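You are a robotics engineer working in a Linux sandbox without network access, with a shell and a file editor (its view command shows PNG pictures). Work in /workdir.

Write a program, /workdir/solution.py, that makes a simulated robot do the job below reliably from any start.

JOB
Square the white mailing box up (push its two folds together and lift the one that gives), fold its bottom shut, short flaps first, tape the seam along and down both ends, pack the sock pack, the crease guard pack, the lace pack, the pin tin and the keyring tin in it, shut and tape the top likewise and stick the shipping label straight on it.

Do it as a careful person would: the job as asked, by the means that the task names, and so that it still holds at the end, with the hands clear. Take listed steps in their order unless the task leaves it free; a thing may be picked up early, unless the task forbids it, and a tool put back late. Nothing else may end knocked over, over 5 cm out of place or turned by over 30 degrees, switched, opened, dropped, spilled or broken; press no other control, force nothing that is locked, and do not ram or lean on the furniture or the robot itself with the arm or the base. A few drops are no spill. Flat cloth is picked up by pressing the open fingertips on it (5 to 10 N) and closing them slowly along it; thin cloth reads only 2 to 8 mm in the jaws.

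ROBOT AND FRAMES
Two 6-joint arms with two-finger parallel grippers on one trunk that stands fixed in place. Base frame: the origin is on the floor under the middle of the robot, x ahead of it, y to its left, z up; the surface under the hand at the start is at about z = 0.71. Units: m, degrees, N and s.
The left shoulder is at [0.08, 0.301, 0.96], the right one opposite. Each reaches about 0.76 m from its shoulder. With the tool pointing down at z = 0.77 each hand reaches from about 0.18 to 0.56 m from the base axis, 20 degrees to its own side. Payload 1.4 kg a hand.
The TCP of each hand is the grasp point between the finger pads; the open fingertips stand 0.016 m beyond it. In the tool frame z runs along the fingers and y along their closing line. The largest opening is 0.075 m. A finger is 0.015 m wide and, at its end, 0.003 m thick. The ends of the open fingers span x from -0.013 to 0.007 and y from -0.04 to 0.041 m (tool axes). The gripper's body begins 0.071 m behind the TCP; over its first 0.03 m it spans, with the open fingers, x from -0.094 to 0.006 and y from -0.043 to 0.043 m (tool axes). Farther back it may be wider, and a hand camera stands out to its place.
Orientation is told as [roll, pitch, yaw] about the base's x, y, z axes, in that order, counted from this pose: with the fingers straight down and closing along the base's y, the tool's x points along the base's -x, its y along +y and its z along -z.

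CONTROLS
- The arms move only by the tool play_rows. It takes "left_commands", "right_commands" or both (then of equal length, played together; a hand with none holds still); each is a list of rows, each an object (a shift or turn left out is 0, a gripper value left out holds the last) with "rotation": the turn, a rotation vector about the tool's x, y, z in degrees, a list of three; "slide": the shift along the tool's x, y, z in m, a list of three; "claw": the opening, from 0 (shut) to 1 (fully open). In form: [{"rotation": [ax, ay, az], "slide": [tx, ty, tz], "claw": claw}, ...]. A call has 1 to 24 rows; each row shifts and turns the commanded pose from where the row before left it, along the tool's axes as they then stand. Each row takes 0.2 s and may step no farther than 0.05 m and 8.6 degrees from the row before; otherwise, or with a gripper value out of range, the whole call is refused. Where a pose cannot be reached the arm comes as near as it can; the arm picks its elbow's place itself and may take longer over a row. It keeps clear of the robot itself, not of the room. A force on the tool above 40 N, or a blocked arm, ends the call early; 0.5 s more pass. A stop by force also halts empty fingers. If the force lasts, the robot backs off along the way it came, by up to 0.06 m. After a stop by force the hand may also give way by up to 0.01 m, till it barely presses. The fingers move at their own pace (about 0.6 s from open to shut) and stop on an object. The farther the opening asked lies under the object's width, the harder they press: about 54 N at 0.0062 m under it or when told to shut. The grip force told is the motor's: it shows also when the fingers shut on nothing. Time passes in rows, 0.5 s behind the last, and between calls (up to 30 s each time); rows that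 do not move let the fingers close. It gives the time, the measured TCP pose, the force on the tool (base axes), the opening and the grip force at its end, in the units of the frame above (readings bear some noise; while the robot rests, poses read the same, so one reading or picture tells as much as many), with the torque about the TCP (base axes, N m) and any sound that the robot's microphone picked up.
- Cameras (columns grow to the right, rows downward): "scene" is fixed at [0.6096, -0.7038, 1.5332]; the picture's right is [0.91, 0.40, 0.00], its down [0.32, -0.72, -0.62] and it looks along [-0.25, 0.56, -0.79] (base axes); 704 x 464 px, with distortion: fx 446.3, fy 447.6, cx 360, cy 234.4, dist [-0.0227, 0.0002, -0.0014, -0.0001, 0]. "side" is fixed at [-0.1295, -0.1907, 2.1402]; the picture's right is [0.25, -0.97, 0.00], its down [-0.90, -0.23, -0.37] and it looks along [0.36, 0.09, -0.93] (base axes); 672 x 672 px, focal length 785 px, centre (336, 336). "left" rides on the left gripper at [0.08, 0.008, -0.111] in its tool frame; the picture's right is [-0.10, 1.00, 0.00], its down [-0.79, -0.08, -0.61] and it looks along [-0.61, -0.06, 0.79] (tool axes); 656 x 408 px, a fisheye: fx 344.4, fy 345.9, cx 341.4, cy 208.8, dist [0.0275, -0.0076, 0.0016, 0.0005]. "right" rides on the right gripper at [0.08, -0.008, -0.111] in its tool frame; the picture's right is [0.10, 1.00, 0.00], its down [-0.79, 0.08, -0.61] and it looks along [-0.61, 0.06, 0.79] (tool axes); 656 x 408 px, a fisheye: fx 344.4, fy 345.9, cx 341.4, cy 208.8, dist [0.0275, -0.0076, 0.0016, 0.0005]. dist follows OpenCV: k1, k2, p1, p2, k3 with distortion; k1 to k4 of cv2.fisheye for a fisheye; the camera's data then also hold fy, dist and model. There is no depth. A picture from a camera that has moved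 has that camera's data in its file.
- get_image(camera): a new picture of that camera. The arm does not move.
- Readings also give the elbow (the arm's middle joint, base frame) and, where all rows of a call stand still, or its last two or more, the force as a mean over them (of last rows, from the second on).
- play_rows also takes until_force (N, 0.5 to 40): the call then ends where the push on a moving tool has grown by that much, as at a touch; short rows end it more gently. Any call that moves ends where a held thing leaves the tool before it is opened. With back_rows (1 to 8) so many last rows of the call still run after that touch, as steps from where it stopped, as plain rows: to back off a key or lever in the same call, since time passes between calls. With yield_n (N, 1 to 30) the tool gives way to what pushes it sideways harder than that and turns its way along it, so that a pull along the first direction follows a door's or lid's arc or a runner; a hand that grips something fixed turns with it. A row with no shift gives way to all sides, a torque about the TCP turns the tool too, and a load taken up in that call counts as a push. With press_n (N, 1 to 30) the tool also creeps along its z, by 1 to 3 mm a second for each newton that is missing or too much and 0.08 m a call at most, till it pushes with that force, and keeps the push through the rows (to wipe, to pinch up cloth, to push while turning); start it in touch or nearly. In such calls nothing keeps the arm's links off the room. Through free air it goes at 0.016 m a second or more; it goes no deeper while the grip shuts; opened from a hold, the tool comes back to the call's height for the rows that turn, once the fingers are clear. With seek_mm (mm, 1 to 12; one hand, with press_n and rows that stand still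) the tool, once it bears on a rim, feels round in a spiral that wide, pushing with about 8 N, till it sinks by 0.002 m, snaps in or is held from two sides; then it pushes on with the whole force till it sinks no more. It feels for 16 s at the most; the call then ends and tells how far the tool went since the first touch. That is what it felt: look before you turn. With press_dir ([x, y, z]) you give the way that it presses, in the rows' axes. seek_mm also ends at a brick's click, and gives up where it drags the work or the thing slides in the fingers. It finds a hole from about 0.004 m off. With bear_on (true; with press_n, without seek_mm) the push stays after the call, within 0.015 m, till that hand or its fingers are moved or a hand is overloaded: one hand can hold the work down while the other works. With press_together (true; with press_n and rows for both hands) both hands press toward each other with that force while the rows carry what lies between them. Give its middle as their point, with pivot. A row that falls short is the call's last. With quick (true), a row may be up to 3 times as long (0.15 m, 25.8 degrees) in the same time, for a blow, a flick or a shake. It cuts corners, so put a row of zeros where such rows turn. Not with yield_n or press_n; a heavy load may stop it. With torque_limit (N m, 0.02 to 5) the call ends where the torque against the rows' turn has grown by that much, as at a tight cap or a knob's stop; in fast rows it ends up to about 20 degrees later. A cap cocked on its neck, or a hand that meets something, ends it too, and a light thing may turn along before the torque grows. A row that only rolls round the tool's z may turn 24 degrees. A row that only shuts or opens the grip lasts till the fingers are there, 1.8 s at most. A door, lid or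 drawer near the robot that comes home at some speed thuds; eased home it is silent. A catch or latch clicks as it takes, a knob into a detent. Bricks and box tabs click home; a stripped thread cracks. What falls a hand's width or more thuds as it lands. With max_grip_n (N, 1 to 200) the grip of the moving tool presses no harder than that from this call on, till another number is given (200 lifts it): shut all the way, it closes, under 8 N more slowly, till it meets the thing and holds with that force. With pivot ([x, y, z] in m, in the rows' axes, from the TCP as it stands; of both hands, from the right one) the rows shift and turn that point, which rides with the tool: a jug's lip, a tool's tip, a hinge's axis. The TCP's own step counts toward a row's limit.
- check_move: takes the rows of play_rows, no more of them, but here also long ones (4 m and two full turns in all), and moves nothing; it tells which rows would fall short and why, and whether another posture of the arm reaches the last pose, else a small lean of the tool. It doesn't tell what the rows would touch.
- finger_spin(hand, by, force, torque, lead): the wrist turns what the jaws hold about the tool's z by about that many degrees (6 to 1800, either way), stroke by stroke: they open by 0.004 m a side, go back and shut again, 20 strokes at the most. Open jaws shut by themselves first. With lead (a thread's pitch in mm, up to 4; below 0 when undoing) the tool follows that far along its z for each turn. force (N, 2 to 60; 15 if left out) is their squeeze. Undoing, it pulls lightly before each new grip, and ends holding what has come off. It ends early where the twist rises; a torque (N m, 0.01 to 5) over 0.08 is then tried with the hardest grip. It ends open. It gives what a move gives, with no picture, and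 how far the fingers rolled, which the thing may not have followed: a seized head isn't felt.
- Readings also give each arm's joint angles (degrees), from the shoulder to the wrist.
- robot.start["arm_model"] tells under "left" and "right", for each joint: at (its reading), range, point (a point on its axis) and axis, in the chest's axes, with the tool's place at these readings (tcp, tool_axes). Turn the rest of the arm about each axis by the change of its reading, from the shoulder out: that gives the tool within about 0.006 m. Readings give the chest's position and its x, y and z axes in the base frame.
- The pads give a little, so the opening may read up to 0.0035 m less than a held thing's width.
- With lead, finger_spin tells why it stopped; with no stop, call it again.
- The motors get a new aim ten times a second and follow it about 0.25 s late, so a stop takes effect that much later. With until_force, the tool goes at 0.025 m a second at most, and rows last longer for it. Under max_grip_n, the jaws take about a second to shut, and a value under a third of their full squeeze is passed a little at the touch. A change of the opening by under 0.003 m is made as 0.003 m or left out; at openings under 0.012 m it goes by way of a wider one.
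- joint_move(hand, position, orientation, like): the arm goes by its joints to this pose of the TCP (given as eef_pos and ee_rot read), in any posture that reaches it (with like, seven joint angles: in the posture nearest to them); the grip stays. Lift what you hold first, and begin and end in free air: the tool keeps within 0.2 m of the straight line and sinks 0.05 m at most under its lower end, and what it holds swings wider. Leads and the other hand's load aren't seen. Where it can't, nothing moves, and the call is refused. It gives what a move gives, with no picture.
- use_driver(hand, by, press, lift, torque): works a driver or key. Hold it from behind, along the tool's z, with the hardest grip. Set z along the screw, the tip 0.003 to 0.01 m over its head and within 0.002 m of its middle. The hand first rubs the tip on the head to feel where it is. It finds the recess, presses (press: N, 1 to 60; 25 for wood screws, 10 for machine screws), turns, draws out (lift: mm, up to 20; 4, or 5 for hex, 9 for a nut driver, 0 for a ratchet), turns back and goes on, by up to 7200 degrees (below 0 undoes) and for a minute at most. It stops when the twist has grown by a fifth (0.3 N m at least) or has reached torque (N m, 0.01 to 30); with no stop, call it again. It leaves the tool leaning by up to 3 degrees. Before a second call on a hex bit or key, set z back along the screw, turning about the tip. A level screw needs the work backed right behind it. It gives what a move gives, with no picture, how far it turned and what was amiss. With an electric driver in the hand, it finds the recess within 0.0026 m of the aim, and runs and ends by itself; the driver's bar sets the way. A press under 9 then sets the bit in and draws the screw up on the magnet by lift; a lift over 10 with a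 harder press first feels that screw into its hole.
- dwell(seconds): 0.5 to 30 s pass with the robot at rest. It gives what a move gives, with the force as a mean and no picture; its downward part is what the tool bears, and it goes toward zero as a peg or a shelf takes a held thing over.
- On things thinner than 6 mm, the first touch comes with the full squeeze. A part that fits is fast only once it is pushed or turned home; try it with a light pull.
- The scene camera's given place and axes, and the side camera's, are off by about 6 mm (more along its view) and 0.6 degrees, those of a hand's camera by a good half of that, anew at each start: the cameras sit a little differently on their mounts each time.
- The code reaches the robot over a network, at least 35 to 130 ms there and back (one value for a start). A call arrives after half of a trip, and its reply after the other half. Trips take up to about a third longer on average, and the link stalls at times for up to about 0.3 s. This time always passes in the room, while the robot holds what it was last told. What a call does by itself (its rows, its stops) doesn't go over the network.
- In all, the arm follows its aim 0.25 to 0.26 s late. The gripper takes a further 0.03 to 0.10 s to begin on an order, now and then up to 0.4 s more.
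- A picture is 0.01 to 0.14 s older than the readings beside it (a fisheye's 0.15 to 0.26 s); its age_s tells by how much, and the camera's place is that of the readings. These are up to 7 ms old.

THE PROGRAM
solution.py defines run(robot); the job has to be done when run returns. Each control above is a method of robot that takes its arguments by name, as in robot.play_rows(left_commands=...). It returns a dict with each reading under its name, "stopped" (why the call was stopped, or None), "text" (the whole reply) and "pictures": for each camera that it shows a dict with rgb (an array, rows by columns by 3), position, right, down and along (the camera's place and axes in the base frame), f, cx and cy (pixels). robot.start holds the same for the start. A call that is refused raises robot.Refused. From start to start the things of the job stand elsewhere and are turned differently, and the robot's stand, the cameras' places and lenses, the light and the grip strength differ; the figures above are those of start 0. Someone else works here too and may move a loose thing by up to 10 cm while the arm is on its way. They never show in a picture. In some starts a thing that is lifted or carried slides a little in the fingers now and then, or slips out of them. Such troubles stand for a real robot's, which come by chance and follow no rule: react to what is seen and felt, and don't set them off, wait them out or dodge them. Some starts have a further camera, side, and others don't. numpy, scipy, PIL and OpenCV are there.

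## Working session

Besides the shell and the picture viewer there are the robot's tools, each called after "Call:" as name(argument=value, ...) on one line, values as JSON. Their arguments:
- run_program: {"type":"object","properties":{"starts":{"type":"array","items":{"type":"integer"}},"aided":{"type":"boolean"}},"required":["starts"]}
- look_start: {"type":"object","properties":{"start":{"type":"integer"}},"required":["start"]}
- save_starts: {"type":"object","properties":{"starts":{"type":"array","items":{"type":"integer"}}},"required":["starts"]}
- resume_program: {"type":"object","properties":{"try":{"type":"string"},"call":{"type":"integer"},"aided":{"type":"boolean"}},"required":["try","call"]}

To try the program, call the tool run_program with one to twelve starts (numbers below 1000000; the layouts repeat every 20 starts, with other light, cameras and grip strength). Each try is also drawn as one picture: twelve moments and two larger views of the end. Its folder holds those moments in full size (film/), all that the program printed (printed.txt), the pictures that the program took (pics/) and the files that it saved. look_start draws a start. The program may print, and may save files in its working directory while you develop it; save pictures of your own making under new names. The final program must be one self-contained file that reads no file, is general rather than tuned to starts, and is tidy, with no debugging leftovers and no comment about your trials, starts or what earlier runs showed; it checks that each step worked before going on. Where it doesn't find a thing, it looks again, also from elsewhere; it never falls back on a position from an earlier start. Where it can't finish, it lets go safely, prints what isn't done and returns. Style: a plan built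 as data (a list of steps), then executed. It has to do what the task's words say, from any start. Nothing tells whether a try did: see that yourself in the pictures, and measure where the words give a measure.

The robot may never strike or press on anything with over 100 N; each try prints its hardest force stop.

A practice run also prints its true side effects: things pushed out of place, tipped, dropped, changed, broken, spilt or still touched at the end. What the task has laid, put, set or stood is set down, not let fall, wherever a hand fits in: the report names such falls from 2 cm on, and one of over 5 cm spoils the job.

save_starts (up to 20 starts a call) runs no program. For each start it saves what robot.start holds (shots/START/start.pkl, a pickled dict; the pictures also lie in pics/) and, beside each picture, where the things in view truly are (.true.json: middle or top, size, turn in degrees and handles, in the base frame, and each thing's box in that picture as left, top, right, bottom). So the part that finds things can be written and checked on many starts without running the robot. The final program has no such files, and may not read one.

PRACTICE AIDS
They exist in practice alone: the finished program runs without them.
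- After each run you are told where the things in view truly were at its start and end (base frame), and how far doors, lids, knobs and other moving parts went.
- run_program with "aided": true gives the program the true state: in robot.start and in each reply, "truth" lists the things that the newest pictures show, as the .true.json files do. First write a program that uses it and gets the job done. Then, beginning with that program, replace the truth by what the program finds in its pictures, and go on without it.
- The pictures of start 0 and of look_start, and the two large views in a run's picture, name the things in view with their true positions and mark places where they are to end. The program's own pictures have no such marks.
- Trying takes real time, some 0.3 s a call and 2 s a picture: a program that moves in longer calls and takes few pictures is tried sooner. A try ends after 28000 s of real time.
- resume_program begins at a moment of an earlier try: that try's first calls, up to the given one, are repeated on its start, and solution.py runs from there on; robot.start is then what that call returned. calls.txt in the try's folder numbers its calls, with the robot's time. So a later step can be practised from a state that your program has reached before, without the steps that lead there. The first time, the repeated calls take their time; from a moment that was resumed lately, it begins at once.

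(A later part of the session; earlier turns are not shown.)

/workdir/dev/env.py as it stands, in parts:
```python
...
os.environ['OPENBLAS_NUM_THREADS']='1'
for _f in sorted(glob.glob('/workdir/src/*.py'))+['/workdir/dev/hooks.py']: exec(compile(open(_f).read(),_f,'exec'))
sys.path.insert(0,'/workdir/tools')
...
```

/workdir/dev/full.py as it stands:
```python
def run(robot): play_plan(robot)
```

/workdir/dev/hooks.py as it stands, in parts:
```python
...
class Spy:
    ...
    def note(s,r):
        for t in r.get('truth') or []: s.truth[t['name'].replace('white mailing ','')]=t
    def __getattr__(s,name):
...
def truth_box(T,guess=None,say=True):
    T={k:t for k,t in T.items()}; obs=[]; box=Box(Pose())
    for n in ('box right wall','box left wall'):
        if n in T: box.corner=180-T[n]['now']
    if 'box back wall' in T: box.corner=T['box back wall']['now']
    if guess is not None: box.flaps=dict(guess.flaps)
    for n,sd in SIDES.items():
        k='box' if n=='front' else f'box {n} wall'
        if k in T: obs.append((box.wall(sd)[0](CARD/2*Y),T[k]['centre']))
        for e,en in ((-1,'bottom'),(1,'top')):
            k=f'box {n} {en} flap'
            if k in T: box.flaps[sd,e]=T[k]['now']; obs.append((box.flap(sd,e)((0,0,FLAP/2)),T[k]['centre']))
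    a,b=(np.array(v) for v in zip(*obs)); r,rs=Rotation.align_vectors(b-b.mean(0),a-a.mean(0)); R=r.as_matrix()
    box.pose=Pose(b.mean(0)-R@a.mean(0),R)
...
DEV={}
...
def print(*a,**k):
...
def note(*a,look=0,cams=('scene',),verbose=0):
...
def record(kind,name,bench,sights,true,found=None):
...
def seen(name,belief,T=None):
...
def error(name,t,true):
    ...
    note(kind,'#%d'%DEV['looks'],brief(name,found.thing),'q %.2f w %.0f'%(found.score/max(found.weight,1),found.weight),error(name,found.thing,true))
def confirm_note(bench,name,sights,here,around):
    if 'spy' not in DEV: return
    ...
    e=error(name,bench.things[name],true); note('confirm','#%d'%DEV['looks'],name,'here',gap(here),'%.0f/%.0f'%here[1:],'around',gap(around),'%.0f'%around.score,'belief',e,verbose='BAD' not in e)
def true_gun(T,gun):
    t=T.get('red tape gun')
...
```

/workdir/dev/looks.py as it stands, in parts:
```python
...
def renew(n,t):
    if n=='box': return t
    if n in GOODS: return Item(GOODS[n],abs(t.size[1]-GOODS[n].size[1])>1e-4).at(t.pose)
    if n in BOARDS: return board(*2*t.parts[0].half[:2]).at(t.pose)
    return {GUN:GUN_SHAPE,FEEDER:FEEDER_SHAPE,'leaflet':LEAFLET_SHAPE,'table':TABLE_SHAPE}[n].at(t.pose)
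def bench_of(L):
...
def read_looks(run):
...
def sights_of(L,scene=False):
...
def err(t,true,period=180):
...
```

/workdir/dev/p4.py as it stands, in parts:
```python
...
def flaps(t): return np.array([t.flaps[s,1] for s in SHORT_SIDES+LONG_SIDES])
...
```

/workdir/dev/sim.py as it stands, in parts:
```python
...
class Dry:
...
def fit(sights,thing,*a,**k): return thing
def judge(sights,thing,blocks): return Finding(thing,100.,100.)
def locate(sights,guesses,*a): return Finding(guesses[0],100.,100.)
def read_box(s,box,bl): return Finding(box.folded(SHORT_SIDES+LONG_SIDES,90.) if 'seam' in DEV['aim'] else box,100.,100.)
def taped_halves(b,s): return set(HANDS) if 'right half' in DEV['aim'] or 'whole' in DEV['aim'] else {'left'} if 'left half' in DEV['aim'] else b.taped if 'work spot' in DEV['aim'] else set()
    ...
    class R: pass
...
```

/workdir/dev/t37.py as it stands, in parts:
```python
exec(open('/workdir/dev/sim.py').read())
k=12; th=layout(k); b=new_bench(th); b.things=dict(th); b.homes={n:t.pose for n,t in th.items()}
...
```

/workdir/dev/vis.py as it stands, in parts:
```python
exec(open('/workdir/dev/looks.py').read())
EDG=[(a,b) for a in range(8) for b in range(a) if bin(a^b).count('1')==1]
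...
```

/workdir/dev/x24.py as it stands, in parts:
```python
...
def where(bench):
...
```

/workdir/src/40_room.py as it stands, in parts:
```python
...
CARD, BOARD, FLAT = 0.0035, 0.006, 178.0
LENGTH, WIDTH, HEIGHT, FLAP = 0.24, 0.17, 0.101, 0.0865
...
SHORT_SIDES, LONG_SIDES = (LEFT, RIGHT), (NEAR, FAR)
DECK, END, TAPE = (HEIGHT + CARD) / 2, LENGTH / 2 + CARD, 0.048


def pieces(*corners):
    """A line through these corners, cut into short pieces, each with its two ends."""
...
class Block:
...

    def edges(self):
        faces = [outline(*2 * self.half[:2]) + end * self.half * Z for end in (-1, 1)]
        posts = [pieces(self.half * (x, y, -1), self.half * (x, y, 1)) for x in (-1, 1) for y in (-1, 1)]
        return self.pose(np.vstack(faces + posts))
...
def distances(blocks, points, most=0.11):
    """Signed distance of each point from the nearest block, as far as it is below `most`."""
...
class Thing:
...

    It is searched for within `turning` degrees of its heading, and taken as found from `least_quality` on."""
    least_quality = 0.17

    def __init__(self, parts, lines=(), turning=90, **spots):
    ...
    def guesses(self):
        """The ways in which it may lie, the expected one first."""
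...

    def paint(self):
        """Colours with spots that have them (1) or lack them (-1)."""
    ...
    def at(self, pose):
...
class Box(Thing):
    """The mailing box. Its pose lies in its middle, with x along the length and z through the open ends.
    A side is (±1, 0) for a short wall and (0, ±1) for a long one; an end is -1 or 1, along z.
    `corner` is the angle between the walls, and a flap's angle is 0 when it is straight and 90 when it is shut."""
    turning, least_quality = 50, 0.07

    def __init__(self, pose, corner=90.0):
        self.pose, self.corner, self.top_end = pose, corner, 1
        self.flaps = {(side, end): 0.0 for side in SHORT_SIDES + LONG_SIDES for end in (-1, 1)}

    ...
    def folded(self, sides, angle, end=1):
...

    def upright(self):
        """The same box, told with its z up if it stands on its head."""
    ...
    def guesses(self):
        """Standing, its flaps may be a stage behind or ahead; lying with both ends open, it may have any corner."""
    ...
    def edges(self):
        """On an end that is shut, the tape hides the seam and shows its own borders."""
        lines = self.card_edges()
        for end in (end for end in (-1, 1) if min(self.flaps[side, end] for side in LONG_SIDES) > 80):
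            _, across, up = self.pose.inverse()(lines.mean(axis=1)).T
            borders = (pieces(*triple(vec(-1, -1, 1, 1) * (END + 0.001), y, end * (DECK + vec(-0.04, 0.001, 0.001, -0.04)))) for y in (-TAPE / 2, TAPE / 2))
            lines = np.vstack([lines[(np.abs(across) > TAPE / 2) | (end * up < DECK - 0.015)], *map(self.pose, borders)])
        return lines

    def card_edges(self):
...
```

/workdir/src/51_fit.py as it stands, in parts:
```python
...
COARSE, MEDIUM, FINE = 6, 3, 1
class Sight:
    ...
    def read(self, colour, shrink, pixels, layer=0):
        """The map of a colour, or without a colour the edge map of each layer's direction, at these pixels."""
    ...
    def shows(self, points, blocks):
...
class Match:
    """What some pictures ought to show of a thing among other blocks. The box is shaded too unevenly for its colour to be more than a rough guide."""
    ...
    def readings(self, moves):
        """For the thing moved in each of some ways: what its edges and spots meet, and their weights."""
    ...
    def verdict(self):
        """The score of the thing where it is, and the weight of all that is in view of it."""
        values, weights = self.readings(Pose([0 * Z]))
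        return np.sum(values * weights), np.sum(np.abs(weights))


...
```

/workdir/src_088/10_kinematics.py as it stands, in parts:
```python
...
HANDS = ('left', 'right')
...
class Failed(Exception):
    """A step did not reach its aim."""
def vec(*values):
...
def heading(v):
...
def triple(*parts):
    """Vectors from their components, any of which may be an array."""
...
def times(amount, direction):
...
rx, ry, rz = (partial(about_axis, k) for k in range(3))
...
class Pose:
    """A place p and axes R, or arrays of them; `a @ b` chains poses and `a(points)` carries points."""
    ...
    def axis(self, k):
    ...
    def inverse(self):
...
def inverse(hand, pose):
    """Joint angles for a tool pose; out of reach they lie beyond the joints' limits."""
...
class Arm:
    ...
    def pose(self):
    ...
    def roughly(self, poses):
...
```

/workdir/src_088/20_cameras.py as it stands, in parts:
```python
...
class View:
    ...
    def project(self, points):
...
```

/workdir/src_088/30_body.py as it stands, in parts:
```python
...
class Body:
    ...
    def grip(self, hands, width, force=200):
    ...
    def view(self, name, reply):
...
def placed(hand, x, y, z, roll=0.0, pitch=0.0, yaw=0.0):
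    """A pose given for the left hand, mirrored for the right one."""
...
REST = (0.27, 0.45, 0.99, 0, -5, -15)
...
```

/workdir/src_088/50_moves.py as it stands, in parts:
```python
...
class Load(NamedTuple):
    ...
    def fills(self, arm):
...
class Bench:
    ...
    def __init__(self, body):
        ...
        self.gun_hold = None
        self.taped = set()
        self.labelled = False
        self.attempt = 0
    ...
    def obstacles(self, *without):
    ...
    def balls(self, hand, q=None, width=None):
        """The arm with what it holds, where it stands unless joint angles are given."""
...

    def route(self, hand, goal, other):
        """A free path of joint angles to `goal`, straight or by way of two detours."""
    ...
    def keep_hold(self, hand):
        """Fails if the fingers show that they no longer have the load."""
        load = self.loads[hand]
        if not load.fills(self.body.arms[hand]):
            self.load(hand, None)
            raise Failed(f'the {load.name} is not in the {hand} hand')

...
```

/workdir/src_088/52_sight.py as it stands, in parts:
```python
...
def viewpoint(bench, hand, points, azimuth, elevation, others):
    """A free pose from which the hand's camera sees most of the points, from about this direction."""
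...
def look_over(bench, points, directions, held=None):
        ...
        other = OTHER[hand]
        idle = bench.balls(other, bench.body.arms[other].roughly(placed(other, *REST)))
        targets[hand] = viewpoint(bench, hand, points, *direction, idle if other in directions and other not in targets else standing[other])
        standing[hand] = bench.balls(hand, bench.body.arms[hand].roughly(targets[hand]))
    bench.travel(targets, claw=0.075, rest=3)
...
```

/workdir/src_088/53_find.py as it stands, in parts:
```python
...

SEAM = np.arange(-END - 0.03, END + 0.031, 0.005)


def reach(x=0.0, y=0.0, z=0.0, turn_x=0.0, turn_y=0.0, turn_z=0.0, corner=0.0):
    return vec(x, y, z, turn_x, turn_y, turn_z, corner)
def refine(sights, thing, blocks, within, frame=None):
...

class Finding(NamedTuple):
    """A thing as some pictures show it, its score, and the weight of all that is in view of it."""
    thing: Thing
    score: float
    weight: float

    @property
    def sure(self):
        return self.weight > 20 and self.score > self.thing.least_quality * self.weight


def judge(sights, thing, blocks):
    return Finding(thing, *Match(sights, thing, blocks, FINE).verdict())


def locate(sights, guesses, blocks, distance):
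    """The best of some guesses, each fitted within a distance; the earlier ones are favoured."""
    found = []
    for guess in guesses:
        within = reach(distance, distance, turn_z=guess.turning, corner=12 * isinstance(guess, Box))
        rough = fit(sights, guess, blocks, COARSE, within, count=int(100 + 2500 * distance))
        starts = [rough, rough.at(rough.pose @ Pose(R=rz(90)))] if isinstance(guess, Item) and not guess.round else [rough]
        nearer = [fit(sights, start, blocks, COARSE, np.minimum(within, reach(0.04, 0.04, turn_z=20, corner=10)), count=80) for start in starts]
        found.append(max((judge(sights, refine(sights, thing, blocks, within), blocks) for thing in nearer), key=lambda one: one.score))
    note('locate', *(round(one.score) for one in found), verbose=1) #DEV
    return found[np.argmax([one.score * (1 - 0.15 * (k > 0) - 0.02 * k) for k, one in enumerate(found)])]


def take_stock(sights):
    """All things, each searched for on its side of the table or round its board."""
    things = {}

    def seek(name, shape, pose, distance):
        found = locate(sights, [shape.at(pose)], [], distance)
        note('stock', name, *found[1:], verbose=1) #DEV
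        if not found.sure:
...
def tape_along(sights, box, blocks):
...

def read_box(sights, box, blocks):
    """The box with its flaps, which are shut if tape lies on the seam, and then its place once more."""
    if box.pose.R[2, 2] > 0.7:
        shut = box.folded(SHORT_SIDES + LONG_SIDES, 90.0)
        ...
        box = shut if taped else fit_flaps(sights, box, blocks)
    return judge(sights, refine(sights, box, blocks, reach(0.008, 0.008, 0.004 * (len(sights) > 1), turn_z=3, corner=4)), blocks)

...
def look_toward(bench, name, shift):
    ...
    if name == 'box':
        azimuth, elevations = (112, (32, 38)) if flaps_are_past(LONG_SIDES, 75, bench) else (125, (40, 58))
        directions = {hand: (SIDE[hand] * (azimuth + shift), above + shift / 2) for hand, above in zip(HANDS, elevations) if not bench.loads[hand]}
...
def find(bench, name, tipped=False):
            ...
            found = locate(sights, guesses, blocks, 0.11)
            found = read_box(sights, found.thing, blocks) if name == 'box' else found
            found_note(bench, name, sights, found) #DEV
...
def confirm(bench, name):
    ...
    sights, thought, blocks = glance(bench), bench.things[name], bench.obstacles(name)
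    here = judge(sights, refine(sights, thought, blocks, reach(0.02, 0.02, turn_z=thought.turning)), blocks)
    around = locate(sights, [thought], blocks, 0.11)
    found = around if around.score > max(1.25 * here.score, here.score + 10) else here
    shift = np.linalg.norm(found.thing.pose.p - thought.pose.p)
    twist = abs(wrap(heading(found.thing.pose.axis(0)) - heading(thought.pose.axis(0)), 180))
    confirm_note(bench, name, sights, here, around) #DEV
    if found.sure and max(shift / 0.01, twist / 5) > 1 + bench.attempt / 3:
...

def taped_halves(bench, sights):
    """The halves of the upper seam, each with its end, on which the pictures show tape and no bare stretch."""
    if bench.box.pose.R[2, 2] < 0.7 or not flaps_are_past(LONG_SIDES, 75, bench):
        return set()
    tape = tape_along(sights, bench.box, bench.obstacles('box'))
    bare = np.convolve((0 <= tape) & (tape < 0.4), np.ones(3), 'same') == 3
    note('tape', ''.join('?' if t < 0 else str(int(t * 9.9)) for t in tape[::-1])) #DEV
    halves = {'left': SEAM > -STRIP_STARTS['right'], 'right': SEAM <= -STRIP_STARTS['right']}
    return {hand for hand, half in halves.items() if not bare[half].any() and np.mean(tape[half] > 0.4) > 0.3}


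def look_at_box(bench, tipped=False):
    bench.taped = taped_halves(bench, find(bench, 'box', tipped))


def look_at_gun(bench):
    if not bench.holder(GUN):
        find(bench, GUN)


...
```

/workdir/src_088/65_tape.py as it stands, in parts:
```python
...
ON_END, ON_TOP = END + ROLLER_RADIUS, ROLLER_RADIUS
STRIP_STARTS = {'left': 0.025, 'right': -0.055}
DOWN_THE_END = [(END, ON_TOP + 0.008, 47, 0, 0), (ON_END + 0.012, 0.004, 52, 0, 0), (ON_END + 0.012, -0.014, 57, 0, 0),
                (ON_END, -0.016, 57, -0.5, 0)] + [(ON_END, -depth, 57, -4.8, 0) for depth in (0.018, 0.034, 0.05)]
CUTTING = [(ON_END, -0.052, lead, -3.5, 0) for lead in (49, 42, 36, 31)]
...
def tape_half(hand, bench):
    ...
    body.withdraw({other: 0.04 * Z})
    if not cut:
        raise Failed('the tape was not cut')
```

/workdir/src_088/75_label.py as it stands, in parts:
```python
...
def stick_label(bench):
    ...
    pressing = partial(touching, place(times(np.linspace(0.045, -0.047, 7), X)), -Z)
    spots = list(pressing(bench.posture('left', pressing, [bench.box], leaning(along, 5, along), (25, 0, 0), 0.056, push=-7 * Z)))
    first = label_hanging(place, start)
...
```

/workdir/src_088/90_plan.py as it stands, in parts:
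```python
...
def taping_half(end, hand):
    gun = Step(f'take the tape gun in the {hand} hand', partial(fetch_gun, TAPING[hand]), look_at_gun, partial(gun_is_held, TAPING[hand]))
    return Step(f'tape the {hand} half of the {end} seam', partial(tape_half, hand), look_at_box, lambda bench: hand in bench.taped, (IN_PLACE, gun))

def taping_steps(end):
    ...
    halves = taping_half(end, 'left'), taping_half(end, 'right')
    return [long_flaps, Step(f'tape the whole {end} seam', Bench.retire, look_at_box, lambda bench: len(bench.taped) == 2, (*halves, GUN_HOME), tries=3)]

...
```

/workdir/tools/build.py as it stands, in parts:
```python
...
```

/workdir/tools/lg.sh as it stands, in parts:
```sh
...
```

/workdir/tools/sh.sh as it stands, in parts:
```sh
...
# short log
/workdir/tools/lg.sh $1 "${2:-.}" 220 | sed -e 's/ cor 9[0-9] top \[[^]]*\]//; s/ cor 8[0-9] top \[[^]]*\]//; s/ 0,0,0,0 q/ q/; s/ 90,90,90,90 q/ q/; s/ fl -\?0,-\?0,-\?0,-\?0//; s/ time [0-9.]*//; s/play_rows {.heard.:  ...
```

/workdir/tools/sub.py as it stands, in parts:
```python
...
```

```bash
cd /workdir && python3 - <<'EOF'
import sys; sys.path.insert(0,'/workdir/tools')
from sub import sub
sub('53',"SEAM = np.arange(-END - 0.03, END + 0.031, 0.005)\n\n\n","\n")
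sub('40',"LENGTH / 2 + CARD, 0.048\n","LENGTH / 2 + CARD, 0.047\n# Places along the seam, which runs on down both ends.\nSEAM = np.arange(-END - 0.03, END + 0.031, 0.005)\n")
sub('40','''and a flap's angle is 0 when it is straight and 90 when it is shut."""''','''and a flap's angle is 0 when it is straight and 90 when it is shut.
    `bare` tells the places of the upper seam that have no tape yet."""''')
sub('40',"        self.pose, self.corner, self.top_end = pose, corner, 1\n","        self.pose, self.corner, self.top_end, self.bare = pose, corner, 1, np.ones(len(SEAM), bool)\n")
sub('40','''    def upright(self):''','''    def with_bare(self, bare):
        other = copy(self)
        other.bare = bare
        return other

    def is_shut(self, end=1):
        return min(self.flaps[side, end] for side in LONG_SIDES) > 75

    def upright(self):''')
sub('40','''        """On an end that is shut, the tape hides the seam and shows its own borders."""
        lines = self.card_edges()
        for end in (end for end in (-1, 1) if min(self.flaps[side, end] for side in LONG_SIDES) > 80):
            _, across, up = self.pose.inverse()(lines.mean(axis=1)).T
            borders = (pieces(*triple(vec(-1, -1, 1, 1) * (END + 0.001), y, end * (DECK + vec(-0.04, 0.001, 0.001, -0.04)))) for y in (-TAPE / 2, TAPE / 2))
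            lines = np.vstack([lines[(np.abs(across) > TAPE / 2) | (end * up < DECK - 0.015)], *map(self.pose, borders)])
        return lines
''','''        """Tape hides the seam and shows its own borders."""
        lines = self.pose.inverse()(self.card_edges().reshape(-1, 3)).reshape(-1, 2, 3)
        for end in filter(self.is_shut, (-1, 1)):
            strip = pieces(*triple(vec(-1, -1, 1, 1) * (END + 0.001), 0, end * (DECK + vec(-0.04, 0.001, 0.001, -0.04))))
            strip, (along, across, up) = strip[np.interp(strip[:, 0, 0], SEAM, self.bare) * end < 0.5], lines.mean(axis=1).T
            covered = (np.abs(across) < TAPE / 2) & (end * up > DECK - 0.015) & (np.interp(along, SEAM, self.bare) * end < 0.5)
            lines = np.vstack([lines[~covered], strip - TAPE / 2 * Y, strip + TAPE / 2 * Y])
        return self.pose(lines)
''')
sub('53','''def taped_halves(bench, sights):
    """The halves of the upper seam, each with its end, on which the pictures show tape and no bare stretch."""
    if bench.box.pose.R[2, 2] < 0.7 or not flaps_are_past(LONG_SIDES, 75, bench):
        return set()
    tape = tape_along(sights, bench.box, bench.obstacles('box'))
    bare = np.convolve((0 <= tape) & (tape < 0.4), np.ones(3), 'same') == 3
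    note('tape', ''.join('?' if t < 0 else str(int(t * 9.9)) for t in tape[::-1])) #DEV
    halves = {'left': SEAM > -STRIP_STARTS['right'], 'right': SEAM <= -STRIP_STARTS['right']}
    return {hand for hand, half in halves.items() if not bare[half].any() and np.mean(tape[half] > 0.4) > 0.3}


def look_at_box(bench, tipped=False):
    bench.taped = taped_halves(bench, find(bench, 'box', tipped))
''','''def look_at_box(bench, tipped=False):
    """Find the box and the bare stretches of its upper seam. A hidden place stays as it is thought to be."""
    sights, box = find(bench, 'box', tipped), bench.box
    if box.pose.R[2, 2] > 0.7 and box.is_shut():
        tape = tape_along(sights, box, bench.obstacles('box'))
        note('tape', ''.join('?' if t < 0 else str(int(t * 9.9)) for t in tape[::-1])) #DEV
        bench.box = box.with_bare(np.where(tape < 0, box.bare, np.convolve((0 <= tape) & (tape < 0.4), np.ones(3), 'same') == 3))
''')
sub('53',"    sights, box = find(bench, 'box', tipped), bench.box\n","    sights = find(bench, 'box', tipped)\n    box = bench.box\n")
sub('53',"if flaps_are_past(LONG_SIDES, 75, bench) else","if thing.is_shut() else")
sub('50',"        self.taped = set()\n","")
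sub('65',"STRIP_STARTS = {'left': 0.025, 'right': -0.055}\n","STRIP_STARTS = {'left': 0.025, 'right': -0.055}\nHALVES = {'left': SEAM > -STRIP_STARTS['right'], 'right': SEAM <= -STRIP_STARTS['right']}\n")
sub('65','''    if not cut:
        raise Failed('the tape was not cut')
''','''    if not cut:
        raise Failed('the tape was not cut')
    bench.box = bench.box.with_bare(bench.box.bare & ~HALVES[hand])


def is_taped(halves, bench):
    return bench.box.is_shut() and not any(bench.box.bare[HALVES[hand]].any() for hand in halves)
''')
sub('90',"lambda bench: hand in bench.taped, (IN_PLACE, gun))","partial(is_taped, [hand]), (IN_PLACE, gun))")
sub('90',"lambda bench: len(bench.taped) == 2, (*halves, GUN_HOME), tries=3)]","partial(is_taped, HANDS), (*halves, GUN_HOME), tries=3)]")
sub('/workdir/dev/looks.py',"    if n=='box': return t\n","    if n=='box':\n        if not hasattr(t,'bare'): t.bare=np.zeros(len(SEAM),bool)\n        return t\n")
EOF
grep -n "taped" src/*.py dev/sim.py dev/hooks.py | cut -c1-170; python3 tools/build.py hooks.py full.py
cat > dev/p7.py <<'EOF'
exec(open('/workdir/dev/vis.py').read())
# goods in the box
for r in sys.argv[1:]:
    for i,L in enumerate(read_looks(r)):
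        n=L['name']
        if n not in GOODS or L['true'] is None or L['kind']!='find' or abs(L['true'].pose.p[1])>.12: continue
        b,S=sights_of(L); t=L['things'][n]; true=L['true']
        for m in GOODS:
            x=seen(m,None,L['T'])
            if x and m!=n: b.things[m]=x
        bl=b.obstacles(n); at=judge(S,refine(S,true,bl,reach(.01,.01,turn_z=t.turning)),bl)
        o=[]
        for g in t.guesses():
            f=locate(S,[g],bl,.11); o.append('%.0f(%.0f)'%(f.score,np.linalg.norm(f.thing.pose.p-true.pose.p)*1000))
        print(r[-3:],i,n[:5],'belief off %.0f'%(np.linalg.norm(t.pose.p-true.pose.p)*1000),'true %.0f/%.0f'%at[1:],*o,flush=True)
EOF
(python3 dev/p7.py 088_start163 088_start165 088_start172 > /tmp/o1 & python3 dev/p7.py 088_start167 088_start169 088_start177 >/tmp/o2; wait); cat /tmp/o1 /tmp/o2
```

```text
src/53_find.py:107:        taped = box.flaps[FAR, 1] > 40 and np.sum(tape_along(sights, shut, blocks)[np.abs(SEAM) < END] > 0.7) > 8
src/53_find.py:108:        box = shut if taped else fit_flaps(sights, box, blocks)
src/65_tape.py:202:def is_taped(halves, bench):
src/90_plan.py:28:    return Step(f'tape the {hand} half of the {end} seam', partial(tape_half, hand), look_at_box, partial(is_taped, [hand]), (IN_PLACE, gun))
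src/90_plan.py:34:    return [long_flaps, Step(f'tape the whole {end} seam', Bench.retire, look_at_box, partial(is_taped, HANDS), (*halves, GUN_HOME), tries=3)]
dev/sim.py:72:def taped_halves(b,s): return set(HANDS) if 'right half' in DEV['aim'] or 'whole' in DEV['aim'] else {'left'} if 'left half' in DEV['aim'] else b.taped if '
163 37 sock  belief off 5 true 43/114 43(4) 27(15) 46(34) 36(42)
163 40 creas belief off 2 true 29/113 29(5) 14(13) 31(34) 19(42)
163 43 lace  belief off 8 true 52/142 52(3) 41(17) 7(41) 24(35)
163 46 pin t belief off 3 true 55/137 53(5) -8(66)
163 51 keyri belief off 2 true 47/132 49(5) 22(41)
165 35 sock  belief off 12 true 36/139 19(3) 14(57) 8(111) 13(65)
165 38 creas belief off 9 true 35/109 35(3) 17(38) 27(34) 20(61)
165 41 lace  belief off 7 true 53/134 51(3) 47(8) 10(43) 27(33)
165 44 pin t belief off 7 true 46/121 46(2) -1(74)
165 47 keyri belief off 4 true 32/127 33(4) 19(41)
172 47 sock  belief off 7 true 41/139 1(117) 1(115) 26(34) 5(125)
167 39 sock  belief off 11 true 33/106 33(4) 11(13) 38(35) 27(40)
167 42 creas belief off 6 true 29/111 29(5) 2(72) 35(33) 12(74)
167 45 lace  belief off 2 true 30/130 31(4) 22(36) 3(43) 1(125)
167 48 pin t belief off 7 true 53/135 54(5) 16(40)
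167 51 keyri belief off 7 true 54/132 54(5) 17(41)
169 33 sock  belief off 5 true 44/140 28(3) 14(16) 25(34) 13(41)
169 36 creas belief off 3 true 15/111 2(179) 1(188) 17(78) 10(159)
169 38 creas belief off 3 true 25/110 25(5) 11(32) 23(34) 9(161)
169 41 lace  belief off 3 true 24/131 24(9) 9(163) -2(181) 4(114)
169 44 pin t belief off 3 true 43/134 44(5) 0(168)
169 47 keyri belief off 3 true 61/136 63(6) 22(41)
177 35 sock  belief off 11 true 55/153 36(1) 25(9) 36(33) 13(126)
177 38 creas belief off 3 true 25/113 0(104) 0(129) 25(35) 6(149)
177 40 creas belief off 3 true 23/110 23(1) 1(137) 21(34) 14(114)
177 43 lace  belief off 8 true 43/141 43(2) 10(100) 1(45) 18(36)
177 46 pin t belief off 6 true 54/136 53(2) -0(123)
177 49 keyri belief off 5 true 49/126 48(3) 18(40)
```

```bash
cd /workdir && python3 - <<'EOF'
import sys,re; sys.path.insert(0,'/workdir/tools')
from sub import sub
s=open('/workdir/src/53_find.py').read()
a=s.index('class Finding'); b=s.index('def take_stock')
s=s[:a]+'''class Finding(NamedTuple):
    """A thing as some pictures show it, its score, the weight of all that is in view of it, and the doubt (0 to 1) that its place raises."""
    thing: Thing
    score: float
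    weight: float
    doubt: float = 1.0

    @property
    def sure(self):
        return self.weight > 20 and self.score > np.interp(self.doubt, (0.5, 1), self.thing.least_quality) * self.weight


def judge(sights, thing, blocks, doubt=1.0):
    return Finding(thing, *Match(sights, thing, blocks, FINE).verdict(), doubt)


def locate(sights, guesses, blocks, distance):
    """The best of some guesses, each fitted where it is and within a distance. The first guess and small shifts are favoured."""
    found, merits = [], []
    for rank, guess in enumerate(guesses):
        within = reach(distance, distance, turn_z=guess.turning, corner=12 * isinstance(guess, Box))
        rough = fit(sights, guess, blocks, COARSE, within, count=int(100 + 2500 * distance))
        starts = [rough, rough.at(rough.pose @ Pose(R=rz(90)))] if isinstance(guess, Item) and not guess.round else [rough]
        nearer = [fit(sights, start, blocks, COARSE, np.minimum(within, reach(0.04, 0.04, turn_z=20, corner=10)), count=80) for start in starts]
        for thing in (refine(sights, start, blocks, within) for start in (guess, *nearer)):
            doubt = min(np.linalg.norm(thing.pose.p - guesses[0].pose.p) / 0.03, 1)
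            found.append(judge(sights, thing, blocks, doubt))
            merits.append((found[-1].score - 6 * doubt) * (1 - 0.1 * doubt - 0.1 * (rank > 0) - 0.02 * rank) * thing.likelihood(blocks))
    note('locate', *(round(one) for one in merits), verbose=1) #DEV
    return found[np.argmax(merits)]


'''+s[b:]
open('/workdir/src/53_find.py','w').write(s)
sub('53',"note('stock', name, *found[1:], verbose=1)","note('stock', name, *found[1:3], verbose=1)")
sub('53','''    here = judge(sights, refine(sights, thought, blocks, reach(0.02, 0.02, turn_z=thought.turning)), blocks)
    around = locate(sights, [thought], blocks, 0.11)
    found = around if around.score > max(1.25 * here.score, here.score + 10) else here
''','''    found = locate(sights, [thought], blocks, 0.11)
''')
sub('53',"confirm_note(bench, name, sights, here, around)","confirm_note(bench, name, sights, found)")
sub('53','''def read_box(sights, box, blocks):
    """The box with its flaps, which are shut if tape lies on the seam, and then its place once more."""
''','''def read_box(sights, found, blocks):
    """The box with its flaps, which are shut if tape lies on the seam, and then its place once more."""
    box = found.thing
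''')
sub('53',"turn_z=3, corner=4)), blocks)","turn_z=3, corner=4)), blocks, found.doubt)")
sub('53',"read_box(sights, found.thing, blocks)","read_box(sights, found, blocks)")
sub('40','''and taken as found from `least_quality` on."""
    least_quality = 0.17
''','''and taken as found from the first `least_quality` on
    where it is expected, from the second on elsewhere."""
    least_quality = 0.09, 0.17
''')
sub('40','''    def edges(self):
        return self.pose(np.vstack(self.lines))
''','''    def likelihood(self, blocks):
        """How well its place agrees with what else is there."""
        return 1

    def edges(self):
        return self.pose(np.vstack(self.lines))
''')
sub('40',"turning, least_quality = 50, 0.07","turning, least_quality = 50, (0.06, 0.09)")
sub('70','''    def paint(self):''','''    def likelihood(self, blocks):
        """It neither floats nor lies inside another thing."""
        under, inside = distances(blocks, self.pose(times(vec(-0.5, 0) * self.size[2], Z))) if blocks else (0, 1)
        return 1 if under < 0.01 and inside > 0 else 0.4

    def paint(self):''')
h='/workdir/dev/hooks.py'
s=open(h).read(); a=s.index('def confirm_note'); b=s.index('def true_gun')
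s=s[:a]+'''def confirm_note(bench,name,sights,found):
    if 'spy' not in DEV: return
    true=seen(name,bench.things[name]); record('confirm',name,bench,sights,true,found.thing); gap=np.linalg.norm(found.thing.pose.p-bench.things[name].pose.p)*1000
    e=error(name,bench.things[name],true); note('confirm','#%d'%DEV['looks'],name,'shift %.0f'%gap,'%.0f/%.0f'%found[1:3],'belief',e,verbose='BAD' not in e and gap<8)
'''+s[b:]
s=s.replace("for t in r.get('truth') or []: s.truth[t['name'].replace('white mailing ','')]=t","for t in r.get('truth') or []: s.truth[t['name'].replace('white mailing ','')]=dict(t,when=r.get('time',s.last['time'] if hasattr(s,'last') else 0))")
s=s.replace("    a,b=(np.array(v) for v in zip(*obs)); r,rs","    newest=max(o[2] for o in obs); obs=[o for o in obs if o[2]>newest-1.5]; assert len(obs)>2\n    a,b=(np.array(v) for v in list(zip(*obs))[:2]); r,rs")
s=s.replace("(CARD/2*Y),T[k]['centre']))","(CARD/2*Y),T[k]['centre'],T[k].get('when',0)))").replace("((0,0,FLAP/2)),T[k]['centre']))","((0,0,FLAP/2)),T[k]['centre'],T[k].get('when',0)))")
s=s.replace("""    for n in ('box right wall','box left wall'):
        if n in T: box.corner=180-T[n]['now']
    if 'box back wall' in T: box.corner=T['box back wall']['now']
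""","""    for n in sorted((n for n in ('box right wall','box left wall','box back wall') if n in T),key=lambda n:T[n].get('when',0)): box.corner=T[n]['now'] if 'back' in n else 180-T[n]['now']
""")
open(h,'w').write(s)
sub('/workdir/dev/sim.py',"def judge(sights,thing,blocks):","def judge(sights,thing,blocks,doubt=1):")
sub('/workdir/dev/sim.py',"def read_box(s,box,bl): return Finding(box.folded(SHORT_SIDES+LONG_SIDES,90.) if 'seam' in DEV['aim'] else box,100.,100.)","def read_box(s,f,bl): return Finding(f.thing.folded(SHORT_SIDES+LONG_SIDES,90.) if 'seam' in DEV['aim'] else f.thing,100.,100.)\ndef tape_along(*a): return -np.ones(len(SEAM))")
s=open('/workdir/dev/sim.py').read(); s=re.sub(r'def taped_halves.*\n','',s); open('/workdir/dev/sim.py','w').write(s)
EOF
grep -n "^def distances" -A16 src/40_room.py; cat src/54_shapes.py; python3 tools/build.py hooks.py full.py
cat > dev/p7.py <<'EOF'
exec(open('/workdir/dev/vis.py').read())
# goods in the box
for r in sys.argv[1:]:
    for i,L in enumerate(read_looks(r)):
        n=L['name']
        if n not in GOODS or L['true'] is None or L['kind']!='find' or abs(L['true'].pose.p[1])>.12: continue
        b,S=sights_of(L); t=L['things'][n]; true=L['true']
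        for m in GOODS:
            x=seen(m,None,L['T'])
            if x and m!=n: b.things[m]=x
        bl=b.obstacles(n); f=locate(S,t.guesses(),bl,.11); o=''
        names=list(GOODS)
        if n!=names[-1]:
            m=names[names.index(n)+1]; b.things[n]=true; g=b.things[m].at(b.box.pose@Pose(spot_for(b,m)+GOODS[m].size[2]/2*Z)); e=locate(S,g.guesses(),b.obstacles(m),.11); o='| absent q%.2f d%.1f %s'%(e.score/max(e.weight,1),e.doubt,'SURE'*int(e.sure))
        print(r[-3:],i,n[:5],err(f.thing,true),'q%.2f d%.1f'%(f.score/f.weight,f.doubt),'' if f.sure else 'UNSURE',o,flush=True)
EOF
(python3 dev/p7.py 088_start163 088_start165 088_start172 > /tmp/o1 & python3 dev/p7.py 088_start167 088_start169 088_start177 >/tmp/o2; wait); cat /tmp/o1 /tmp/o2
```

```text
56:def distances(blocks, points, most=0.11):
57-    """Signed distance of each point from the nearest block, as far as it is below `most`."""
58-    columns = np.ascontiguousarray(points.reshape(-1, 3).T, np.float32)
59-    nearest = np.full(columns.shape[1], most)
60-    for block in blocks:
61-        place, extent = np.float32([block.pose.p, np.abs(block.pose.R) @ block.half + most])
62-        near = np.flatnonzero(np.abs(columns[2] - place[2]) < extent[2])
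63-        for k in 1, 0:
64-            near = near[np.abs(columns[k, near] - place[k]) < extent[k]]
65-        beyond = np.abs(block.pose.R.T @ (columns[:, near] - place[:, None])) - block.half[:, None]
66-        nearest[near] = np.minimum(nearest[near], np.sqrt(np.sum(np.maximum(beyond, 0) ** 2, axis=0)) + np.minimum(beyond.max(axis=0), 0))
67-    return nearest.reshape(points.shape[:-1])
68-
69-
70-def disc(radius, height):
71-    """Blocks that fill an upright cylinder."""
72-    return [Block(Pose(R=rz(angle)), (1.83 * radius, 0.76 * radius, height)) for angle in (0, 45, 90, 135)]


def board(length, width):
    return Thing([Block(Pose(), (length, width, BOARD))], [outline(length, width) + BOARD / 2 * Z], brown=patch(length, width, 8) + BOARD / 2 * Z)


SHEET = Pose(R=ry(-58)) @ Pose(0.15 * X)
LEAFLET_SHAPE = Thing([Block(SHEET @ Pose(-0.05 * Z), (0.3, 0.42, 0.1))], [SHEET(outline(0.3, 0.42))], 10, pale=SHEET(patch(0.3, 0.42, 8)))
TABLE_SHAPE = Thing([block_between((0, -1, -0.1), (1, 1, 0))])
163 37 sock    -4   -1   0  -0.8 q0.38 d0.1  | absent q0.34 d1.0 SURE
163 40 creas   -5    2   1  -0.5 q0.25 d0.2  | absent q0.10 d0.3 SURE
163 43 lace    -3    0   0   0.4 q0.37 d0.2  | absent q0.28 d1.0 SURE
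163 46 pin t   -4   -0   2   0.0 q0.40 d0.2  | absent q0.08 d0.3 
163 51 keyri   -5   -0  -1   0.0 q0.37 d0.2  
165 35 sock    -1   -2  -1  -0.3 q0.18 d0.4  | absent q0.32 d1.0 SURE
165 38 creas    0   -3  -0   0.5 q0.32 d0.2  | absent q0.31 d1.0 SURE
165 41 lace     0   -2  -1   0.0 q0.38 d0.2  | absent q0.51 d1.0 SURE
165 44 pin t    0   -2   1   0.0 q0.38 d0.2  | absent q0.21 d0.5 SURE
165 47 keyri   -0   -3  -2   0.0 q0.26 d0.1  
172 47 sock    -4    3  -2  -0.7 q0.23 d0.3  | absent q0.23 d1.0 SURE
167 39 sock    -4   -2   0   0.1 q0.31 d0.4  | absent q0.45 d1.0 SURE
167 42 creas   -5   -1   0   0.1 q0.26 d0.2  | absent q0.12 d0.5 SURE
167 45 lace    -3   -2   0   1.1 q0.23 d0.2  | absent q0.39 d1.0 
167 48 pin t   -5   -2   0   0.0 q0.40 d0.2  | absent q0.16 d0.2 SURE
167 51 keyri   -4   -3   0   0.0 q0.42 d0.1  
169 33 sock    -2   -2  -1  -0.4 q0.26 d0.3  | absent q0.15 d1.0 
169 36 creas   -3   -4   0   0.1 q0.13 d0.2  | absent q0.08 d0.3 
169 38 creas   -2   -4   0   0.6 q0.23 d0.1  | absent q0.10 d0.5 SURE
169 41 lace    -1   -9  -1   1.3 q0.19 d0.3  | absent q0.41 d1.0 
169 44 pin t   -2   -4   1   0.0 q0.32 d0.1  | absent q0.24 d0.1 SURE
169 47 keyri   -3   -5  -2   0.0 q0.46 d0.1  
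177 35 sock    -0   -1  -1  -0.1 q0.32 d0.4  | absent q0.45 d1.0 SURE
177 38 creas   -1    2   0   0.3 q0.21 d0.2  | absent q0.11 d0.2 SURE
177 40 creas    0   -0   0   0.1 q0.21 d0.1  | absent q0.08 d0.6 
177 43 lace     0    2  -1  -1.0 q0.30 d0.3  | absent q0.42 d1.0 
177 46 pin t   -1    1   1   0.0 q0.39 d0.2  | absent q0.26 d0.8 SURE
177 49 keyri   -1    2  -2   0.0 q0.39 d0.2  
```

```bash
cd /workdir && python3 - <<'EOF'
import sys,re; sys.path.insert(0,'/workdir/tools')
from sub import sub
s=open('/workdir/dev/p7.py').read()
s=s.replace("# goods in the box","""def cs(S,t,bl):
    c,spots,_=t.paint()[0]; v=np.concatenate([s.read(c,1,s.view.project(spots[s.shows(spots,bl+t.blocks())])) for s in S]); v=v[v!=0]; return '%.2f/%d'%(v.mean()+.5 if len(v) else 0,len(v))""")
s=s.replace("o='| absent q%.2f d%.1f %s'%(e.score/max(e.weight,1),e.doubt,'SURE'*int(e.sure))","o='| absent q%.2f w%.0f d%.1f %s %s'%(e.score/max(e.weight,1),e.weight,e.doubt,cs(S,e.thing,b.obstacles(m)),'SURE'*int(e.sure))")
s=s.replace("n[:5],err(f.thing,true),'q","n[:5],cs(S,f.thing,bl),'q")
open('/workdir/dev/p7.py','w').write(s)
EOF
(python3 dev/p7.py 088_start163 088_start165 088_start172 > /tmp/o1 & python3 dev/p7.py 088_start167 088_start169 088_start177 >/tmp/o2; wait); cat /tmp/o1 /tmp/o2
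```

```text
163 37 sock  0.76/25 q0.38 d0.1  | absent q0.34 w32 d1.0 0.00/0 SURE
163 40 creas 0.44/25 q0.25 d0.2  | absent q0.10 w141 d0.3 -0.00/25 SURE
163 43 lace  0.72/25 q0.37 d0.2  | absent q0.28 w34 d1.0 0.00/0 SURE
163 46 pin t 0.65/25 q0.40 d0.2  | absent q0.08 w120 d0.3 0.73/25 
163 51 keyri 1.00/25 q0.37 d0.2  
165 35 sock  0.29/25 q0.18 d0.4  | absent q0.32 w28 d1.0 0.00/0 SURE
165 38 creas 0.54/25 q0.32 d0.2  | absent q0.31 w46 d1.0 -0.00/1 SURE
165 41 lace  0.82/25 q0.38 d0.2  | absent q0.51 w22 d1.0 0.00/0 SURE
165 44 pin t 0.65/25 q0.38 d0.2  | absent q0.21 w97 d0.5 0.95/25 SURE
165 47 keyri 1.00/25 q0.26 d0.1  
172 47 sock  0.38/25 q0.23 d0.3  | absent q0.23 w41 d1.0 -0.00/2 SURE
167 39 sock  0.56/25 q0.31 d0.4  | absent q0.45 w27 d1.0 0.00/0 SURE
167 42 creas 0.46/24 q0.26 d0.2  | absent q0.12 w138 d0.5 -0.00/25 SURE
167 45 lace  0.31/25 q0.23 d0.2  | absent q0.39 w17 d1.0 0.00/0 
167 48 pin t 0.67/25 q0.40 d0.2  | absent q0.16 w129 d0.2 0.66/25 SURE
167 51 keyri 0.97/25 q0.42 d0.1  
169 33 sock  0.47/25 q0.26 d0.3  | absent q0.15 w53 d1.0 -0.00/4 
169 36 creas 0.16/25 q0.13 d0.2  | absent q0.08 w141 d0.3 -0.00/25 
169 38 creas 0.38/25 q0.23 d0.1  | absent q0.10 w148 d0.5 -0.00/25 SURE
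169 41 lace  0.23/25 q0.19 d0.3  | absent q0.41 w19 d1.0 0.00/0 
169 44 pin t 0.46/25 q0.32 d0.1  | absent q0.24 w126 d0.1 0.94/25 SURE
169 47 keyri 1.00/25 q0.46 d0.1  
177 35 sock  0.52/25 q0.32 d0.4  | absent q0.45 w26 d1.0 0.00/0 SURE
177 38 creas 0.39/25 q0.21 d0.2  | absent q0.11 w141 d0.2 -0.00/25 SURE
177 40 creas 0.37/25 q0.21 d0.1  | absent q0.08 w144 d0.6 -0.00/25 
177 43 lace  0.41/25 q0.30 d0.3  | absent q0.42 w16 d1.0 0.00/0 
177 46 pin t 0.68/25 q0.39 d0.2  | absent q0.26 w102 d0.8 0.96/19 SURE
177 49 keyri 0.95/25 q0.39 d0.2  
```

```bash
cd /workdir && python3 - <<'EOF'
import sys,re; sys.path.insert(0,'/workdir/tools')
from sub import sub
sub('51','''        """The score of the thing where it is, and the weight of all that is in view of it."""
        values, weights = self.readings(Pose([0 * Z]))
        return np.sum(values * weights), np.sum(np.abs(weights))
''','''        """The score of the thing where it is, and the weight of all that is in view of it. Without its colour it scores nothing."""
        values, weights = self.readings(Pose([0 * Z]))
        coloured = [np.sum(sight.read(colour, self.shrink, sight.view.project(spots)) > 0) for sight, colour, spots, sign in self.parts if colour and sign > 0]
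        return min(np.sum(values * weights), 0 if coloured and sum(coloured) < 3 else np.inf), np.sum(np.abs(weights))
''')
sub('50','''        """Fails if the fingers show that they no longer have the load."""
        load = self.loads[hand]
        if not load.fills(self.body.arms[hand]):
            self.load(hand, None)
''','''        """Fails if the fingers show that they no longer have the load, which is then to be sought below them."""
        load = self.loads[hand]
        if not load.fills(self.body.arms[hand]):
            self.load(hand, None)
            if load.name in self.things:
                thing, lost = self.things[load.name], self.body.pose(hand) @ load.grip.inverse()
                self.things[load.name] = thing.at(Pose((*lost.p[:2], thing.pose.p[2]), rz(heading(lost.axis(0)))))
''')
sub('50','''    def route(self, hand, goal, other):''','''    def idle(self, hand):
        """The arm as it would stand at rest."""
        return self.balls(hand, self.body.arms[hand].roughly(placed(hand, *REST)))

    def route(self, hand, goal, other):''')
sub('52','''        idle = bench.balls(other, bench.body.arms[other].roughly(placed(other, *REST)))
        targets[hand] = viewpoint(bench, hand, points, *direction, idle if other in directions and other not in targets else standing[other])
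''','''        others = bench.idle(other) if other in directions and other not in targets else standing[other]
        targets[hand] = viewpoint(bench, hand, points, *direction, others)
''')
sub('75',"(25, 0, 0), 0.056, push=-7 * Z)))","(25, 0, 0), 0.056, bench.idle('right'), -7 * Z)))")
EOF
python3 tools/build.py hooks.py full.py
grep -n "blocked\|jammed\|missed\|out of reach" -B2 runs/088_start167/notes.txt | grep -v "^--" | cut -c1-260 | head -50; grep -n "force" runs/088_start172/notes.txt runs/088_start172/printed.txt | cut -c1-250
```

```text
119-169 sweep 153 153 | 147 150 | 7.7 6.7
120-170 sweep 153 153 | 147 150 | 7.7 6.9
121:fold the short bottom flaps: a flap is jammed
173-255 gripped right 0.0217
174-257 meet [  0.524   0.141   1.151 -68.408   7.684  90.054] 0.766
175:  !! 258 477.4 play_rows {'stopped in row 24 (right hand)': 'the arm was blocked; the commanded pose is now the measured one'} stopped in row 24 (right hand): the arm was blocked; the commanded pose is now the measured one
176:take the tape gun in the left hand: a move was cut short (stopped in row 24 (right hand): the arm was blocked; the commanded pose is now the measured one)
216-329 meet [  0.469  -0.059   1.177 -96.846   9.091  89.752] 0.771
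217-333 viewpoint right [ -0.11  -0.21   0.   180.   -22.12 -18.46] 2.95
218:  !! 334 620.7 play_rows {'stopped in row 20 (right hand)': 'the arm was blocked; the commanded pose is now the measured one'} stopped in row 20 (right hand): the arm was blocked; the commanded pose is now the measured one
219:take the tape gun in the right hand: a move was cut short (stopped in row 20 (right hand): the arm was blocked; the commanded pose is now the measured one)
229-    grip #23 right 1 q 0.19 w 253 moved 10 mm 1 deg | was -1 -4 -14 p 0.3 s -1.2 | left -2 -4 -4 p -0.4 s -1.2
230-380 gripped left 0.0574
231:take the tape gun in the right hand: the left hand has missed the tape gun
232-== MARK take_the_tape_gun_in_the_right_hand#2 call 383 time 706.4 cpu 97
233:  !! 384 711.1 play_rows {'left hand out of reach, approached as far as the arm can': "row 14 (row 14: the arm can't take that pose from this posture; short by 0.031 m and 5.0 degrees)"} None
234:take the tape gun in the right hand: a move was cut short (left hand out of reach, approached as far as the arm can: row 14 (row 14: the arm can't take that pose from this posture; short by 0.031 m and 5.0 degrees))
474-846 sweep 2 60 | -8 65 | 13.2 3
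475-847 sweep 2 60 | -8 65 | 13.2 3
476:fold the long top flaps: a flap is jammed
538-950 gripped right 0.0217
539-952 meet [  0.53    0.141   1.144 -64.417   8.32   90.109] 0.7688
540:  !! 956 1718.1 play_rows {'stopped in row 3 (right hand)': 'the arm was blocked; the commanded pose is now the measured one'} stopped in row 3 (right hand): the arm was blocked; the commanded pose is now the measured one
616-1083 gripped right 0.0217
617-1087 meet [  0.449   0.15    1.017 -45.47  -49.916  89.145] 0.8528
618:  !! 1089 1970.4 play_rows {'stopped in row 2 (right hand)': 'the arm was blocked; the commanded pose is now the measured one'} stopped in row 2 (right hand): the arm was blocked; the commanded pose is now the measured one
runs/088_start172/notes.txt:177:  !! 277 482.0 play_rows {'stopped in row 8 (right hand)': 'the force on the tool passed its limit at 40 N (the readings are from after the stop); the commanded pose is now the measured one'} stopped in row 8 (right ha
runs/088_start172/notes.txt:178:take the tape gun in the left hand: a move was cut short (stopped in row 8 (right hand): the force on the tool passed its limit at 40 N (the readings are from after the stop); the commanded pose is now the measured one
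runs/088_start172/notes.txt:279:  !! 502 934.6 play_rows {'stopped in row 1 (right hand)': 'the force on the tool passed its limit at 40 N (the readings are from after the stop); the commanded pose is now the measured one'} stopped in row 1 (right ha
```

```bash
cd /workdir && sed -n 1,95p src/30_body.py; sed -n 255,259p runs/088_start167/calls.txt | cut -c1-200; grep -in "force\|stop" runs/088_start172/calls.txt | cut -c1-200 | head
```

```text
# ---------------------------------------------------------------- moving and looking

def straight(start, end, step=0.03, swing=6.0, least=1):
    """Poses along a straight line, without the first."""
    distance, angle = start.gap(end)
    count = int(np.ceil(max(distance / step, angle / swing, least, 1)))
    return [start.toward(end, i / count) for i in range(1, count + 1)]


def stretched(path, count):
    """A path of joint angles spread over `count` rows, without its first point."""
    path = np.array(path)
    at = np.linspace(0, len(path) - 1, count + 1)[1:]
    return np.column_stack([np.interp(at, np.arange(len(path)), column) for column in path.T])


def for_hand(value, hand):
    return value[hand] if isinstance(value, dict) else value


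class Body:
    """Both arms and all cameras. Poses given to it are true poses; it allows for friction and load."""

    def __init__(self, robot):
        self.robot = robot
        self.arms = {hand: Arm(hand, robot.start) for hand in HANDS}
        self.lenses = {hand: self.view(hand, robot.start) for hand in HANDS}
        self.interrupted = None
        self.heard = ''

    def call(self, control, **arguments):
        reply = getattr(self.robot, control)(**arguments)
        for arm in self.arms.values():
            arm.read(reply)
        self.heard = str(reply.get('heard'))
        return reply

    def pose(self, hand):
        return self.arms[hand].pose

    def goal(self, hand):
        return self.arms[hand].target

    def commands(self, hand, states):
        """Motor poses that bring the arm through states, a row each. The slow wrist joints are led."""
        arm, out = self.arms[hand], []
        pace = np.gradient(np.vstack([arm.goal, states[:, :6]]), axis=0)[1:]
        pace[-1] = 0
        for q, push, lead in zip(states[:, :6], states[:, 6:], np.clip(pace * JOINT_LAG, -4, 4)):
            arm.slide = np.clip(arm.slide + (q - arm.goal) / 0.3, -1, 1)
            arm.goal, arm.push = q, push
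            motors = q + lead + DEAD_BAND * arm.slide - arm.load(q, push) / STIFFNESS + arm.trim
            out.append(forward(hand, np.clip(motors, JOINT_LOW, JOINT_HIGH)))
        return out

    def play(self, goals, claw=None, rest=0, **options):
        """Run states, a row each, on one or both arms. False if the robot cut the move short."""
        count = max(len(path) for path in goals.values())
        goals = {hand: stretched([self.arms[hand].state, *path], count) for hand, path in goals.items()}
        parts = np.array_split(np.arange(count), int(np.ceil((count + rest) / 22)))
        for part in parts:
            rows = self.rows({hand: path[part] for hand, path in goals.items()})
            for hand in rows:
                rows[hand] += [{} for _ in range(rest if part is parts[-1] else 0)]
                if claw is not None:
                    rows[hand][0]['claw'] = float(np.clip(for_hand(claw, hand) / 0.075, 0, 1))
            if not self.send(rows, **options):
                return False
        return True

    def rows(self, goals):
        aims = {hand: [self.arms[hand].aim] + self.commands(hand, path) for hand, path in goals.items()}
        rows = {hand: [] for hand in goals}
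        for steps in zip(*(zip(a, a[1:]) for a in aims.values())):
            gaps = [start.gap(end) for start, end in steps]
            parts = max(1, *(int(np.ceil(max(distance / 0.048, angle / 8.4))) for distance, angle in gaps))
            for hand, (start, end) in zip(aims, steps):
                between = [start.toward(end, k / parts) for k in range(parts)] + [end]
                for before, after in zip(between, between[1:]):
                    change = before.inverse() @ after
                    rows[hand].append({'slide': change.p.tolist(), 'rotation': turn_vector(change.R).tolist()})
                self.arms[hand].aim = end
        return rows

    def send(self, rows, **options):
        for first in range(0, max(map(len, rows.values())), 24):
            reply = self.call('play_rows', **{h + '_commands': r[first:first + 24] for h, r in rows.items()}, **options)
            short = [f'{key}: {value}' for key, value in reply.items() if 'out of reach' in key or 'short' in key]
            if reply['stopped'] or short:
                self.interrupted = reply['stopped'] or short[0]
                for hand in rows:
                    self.take_up(hand)
                return False
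255 465.6 s play_rows
256 467.8 s play_rows
257 470.5 s play_rows
258 477.4 s play_rows
259 478.4 s dwell
```

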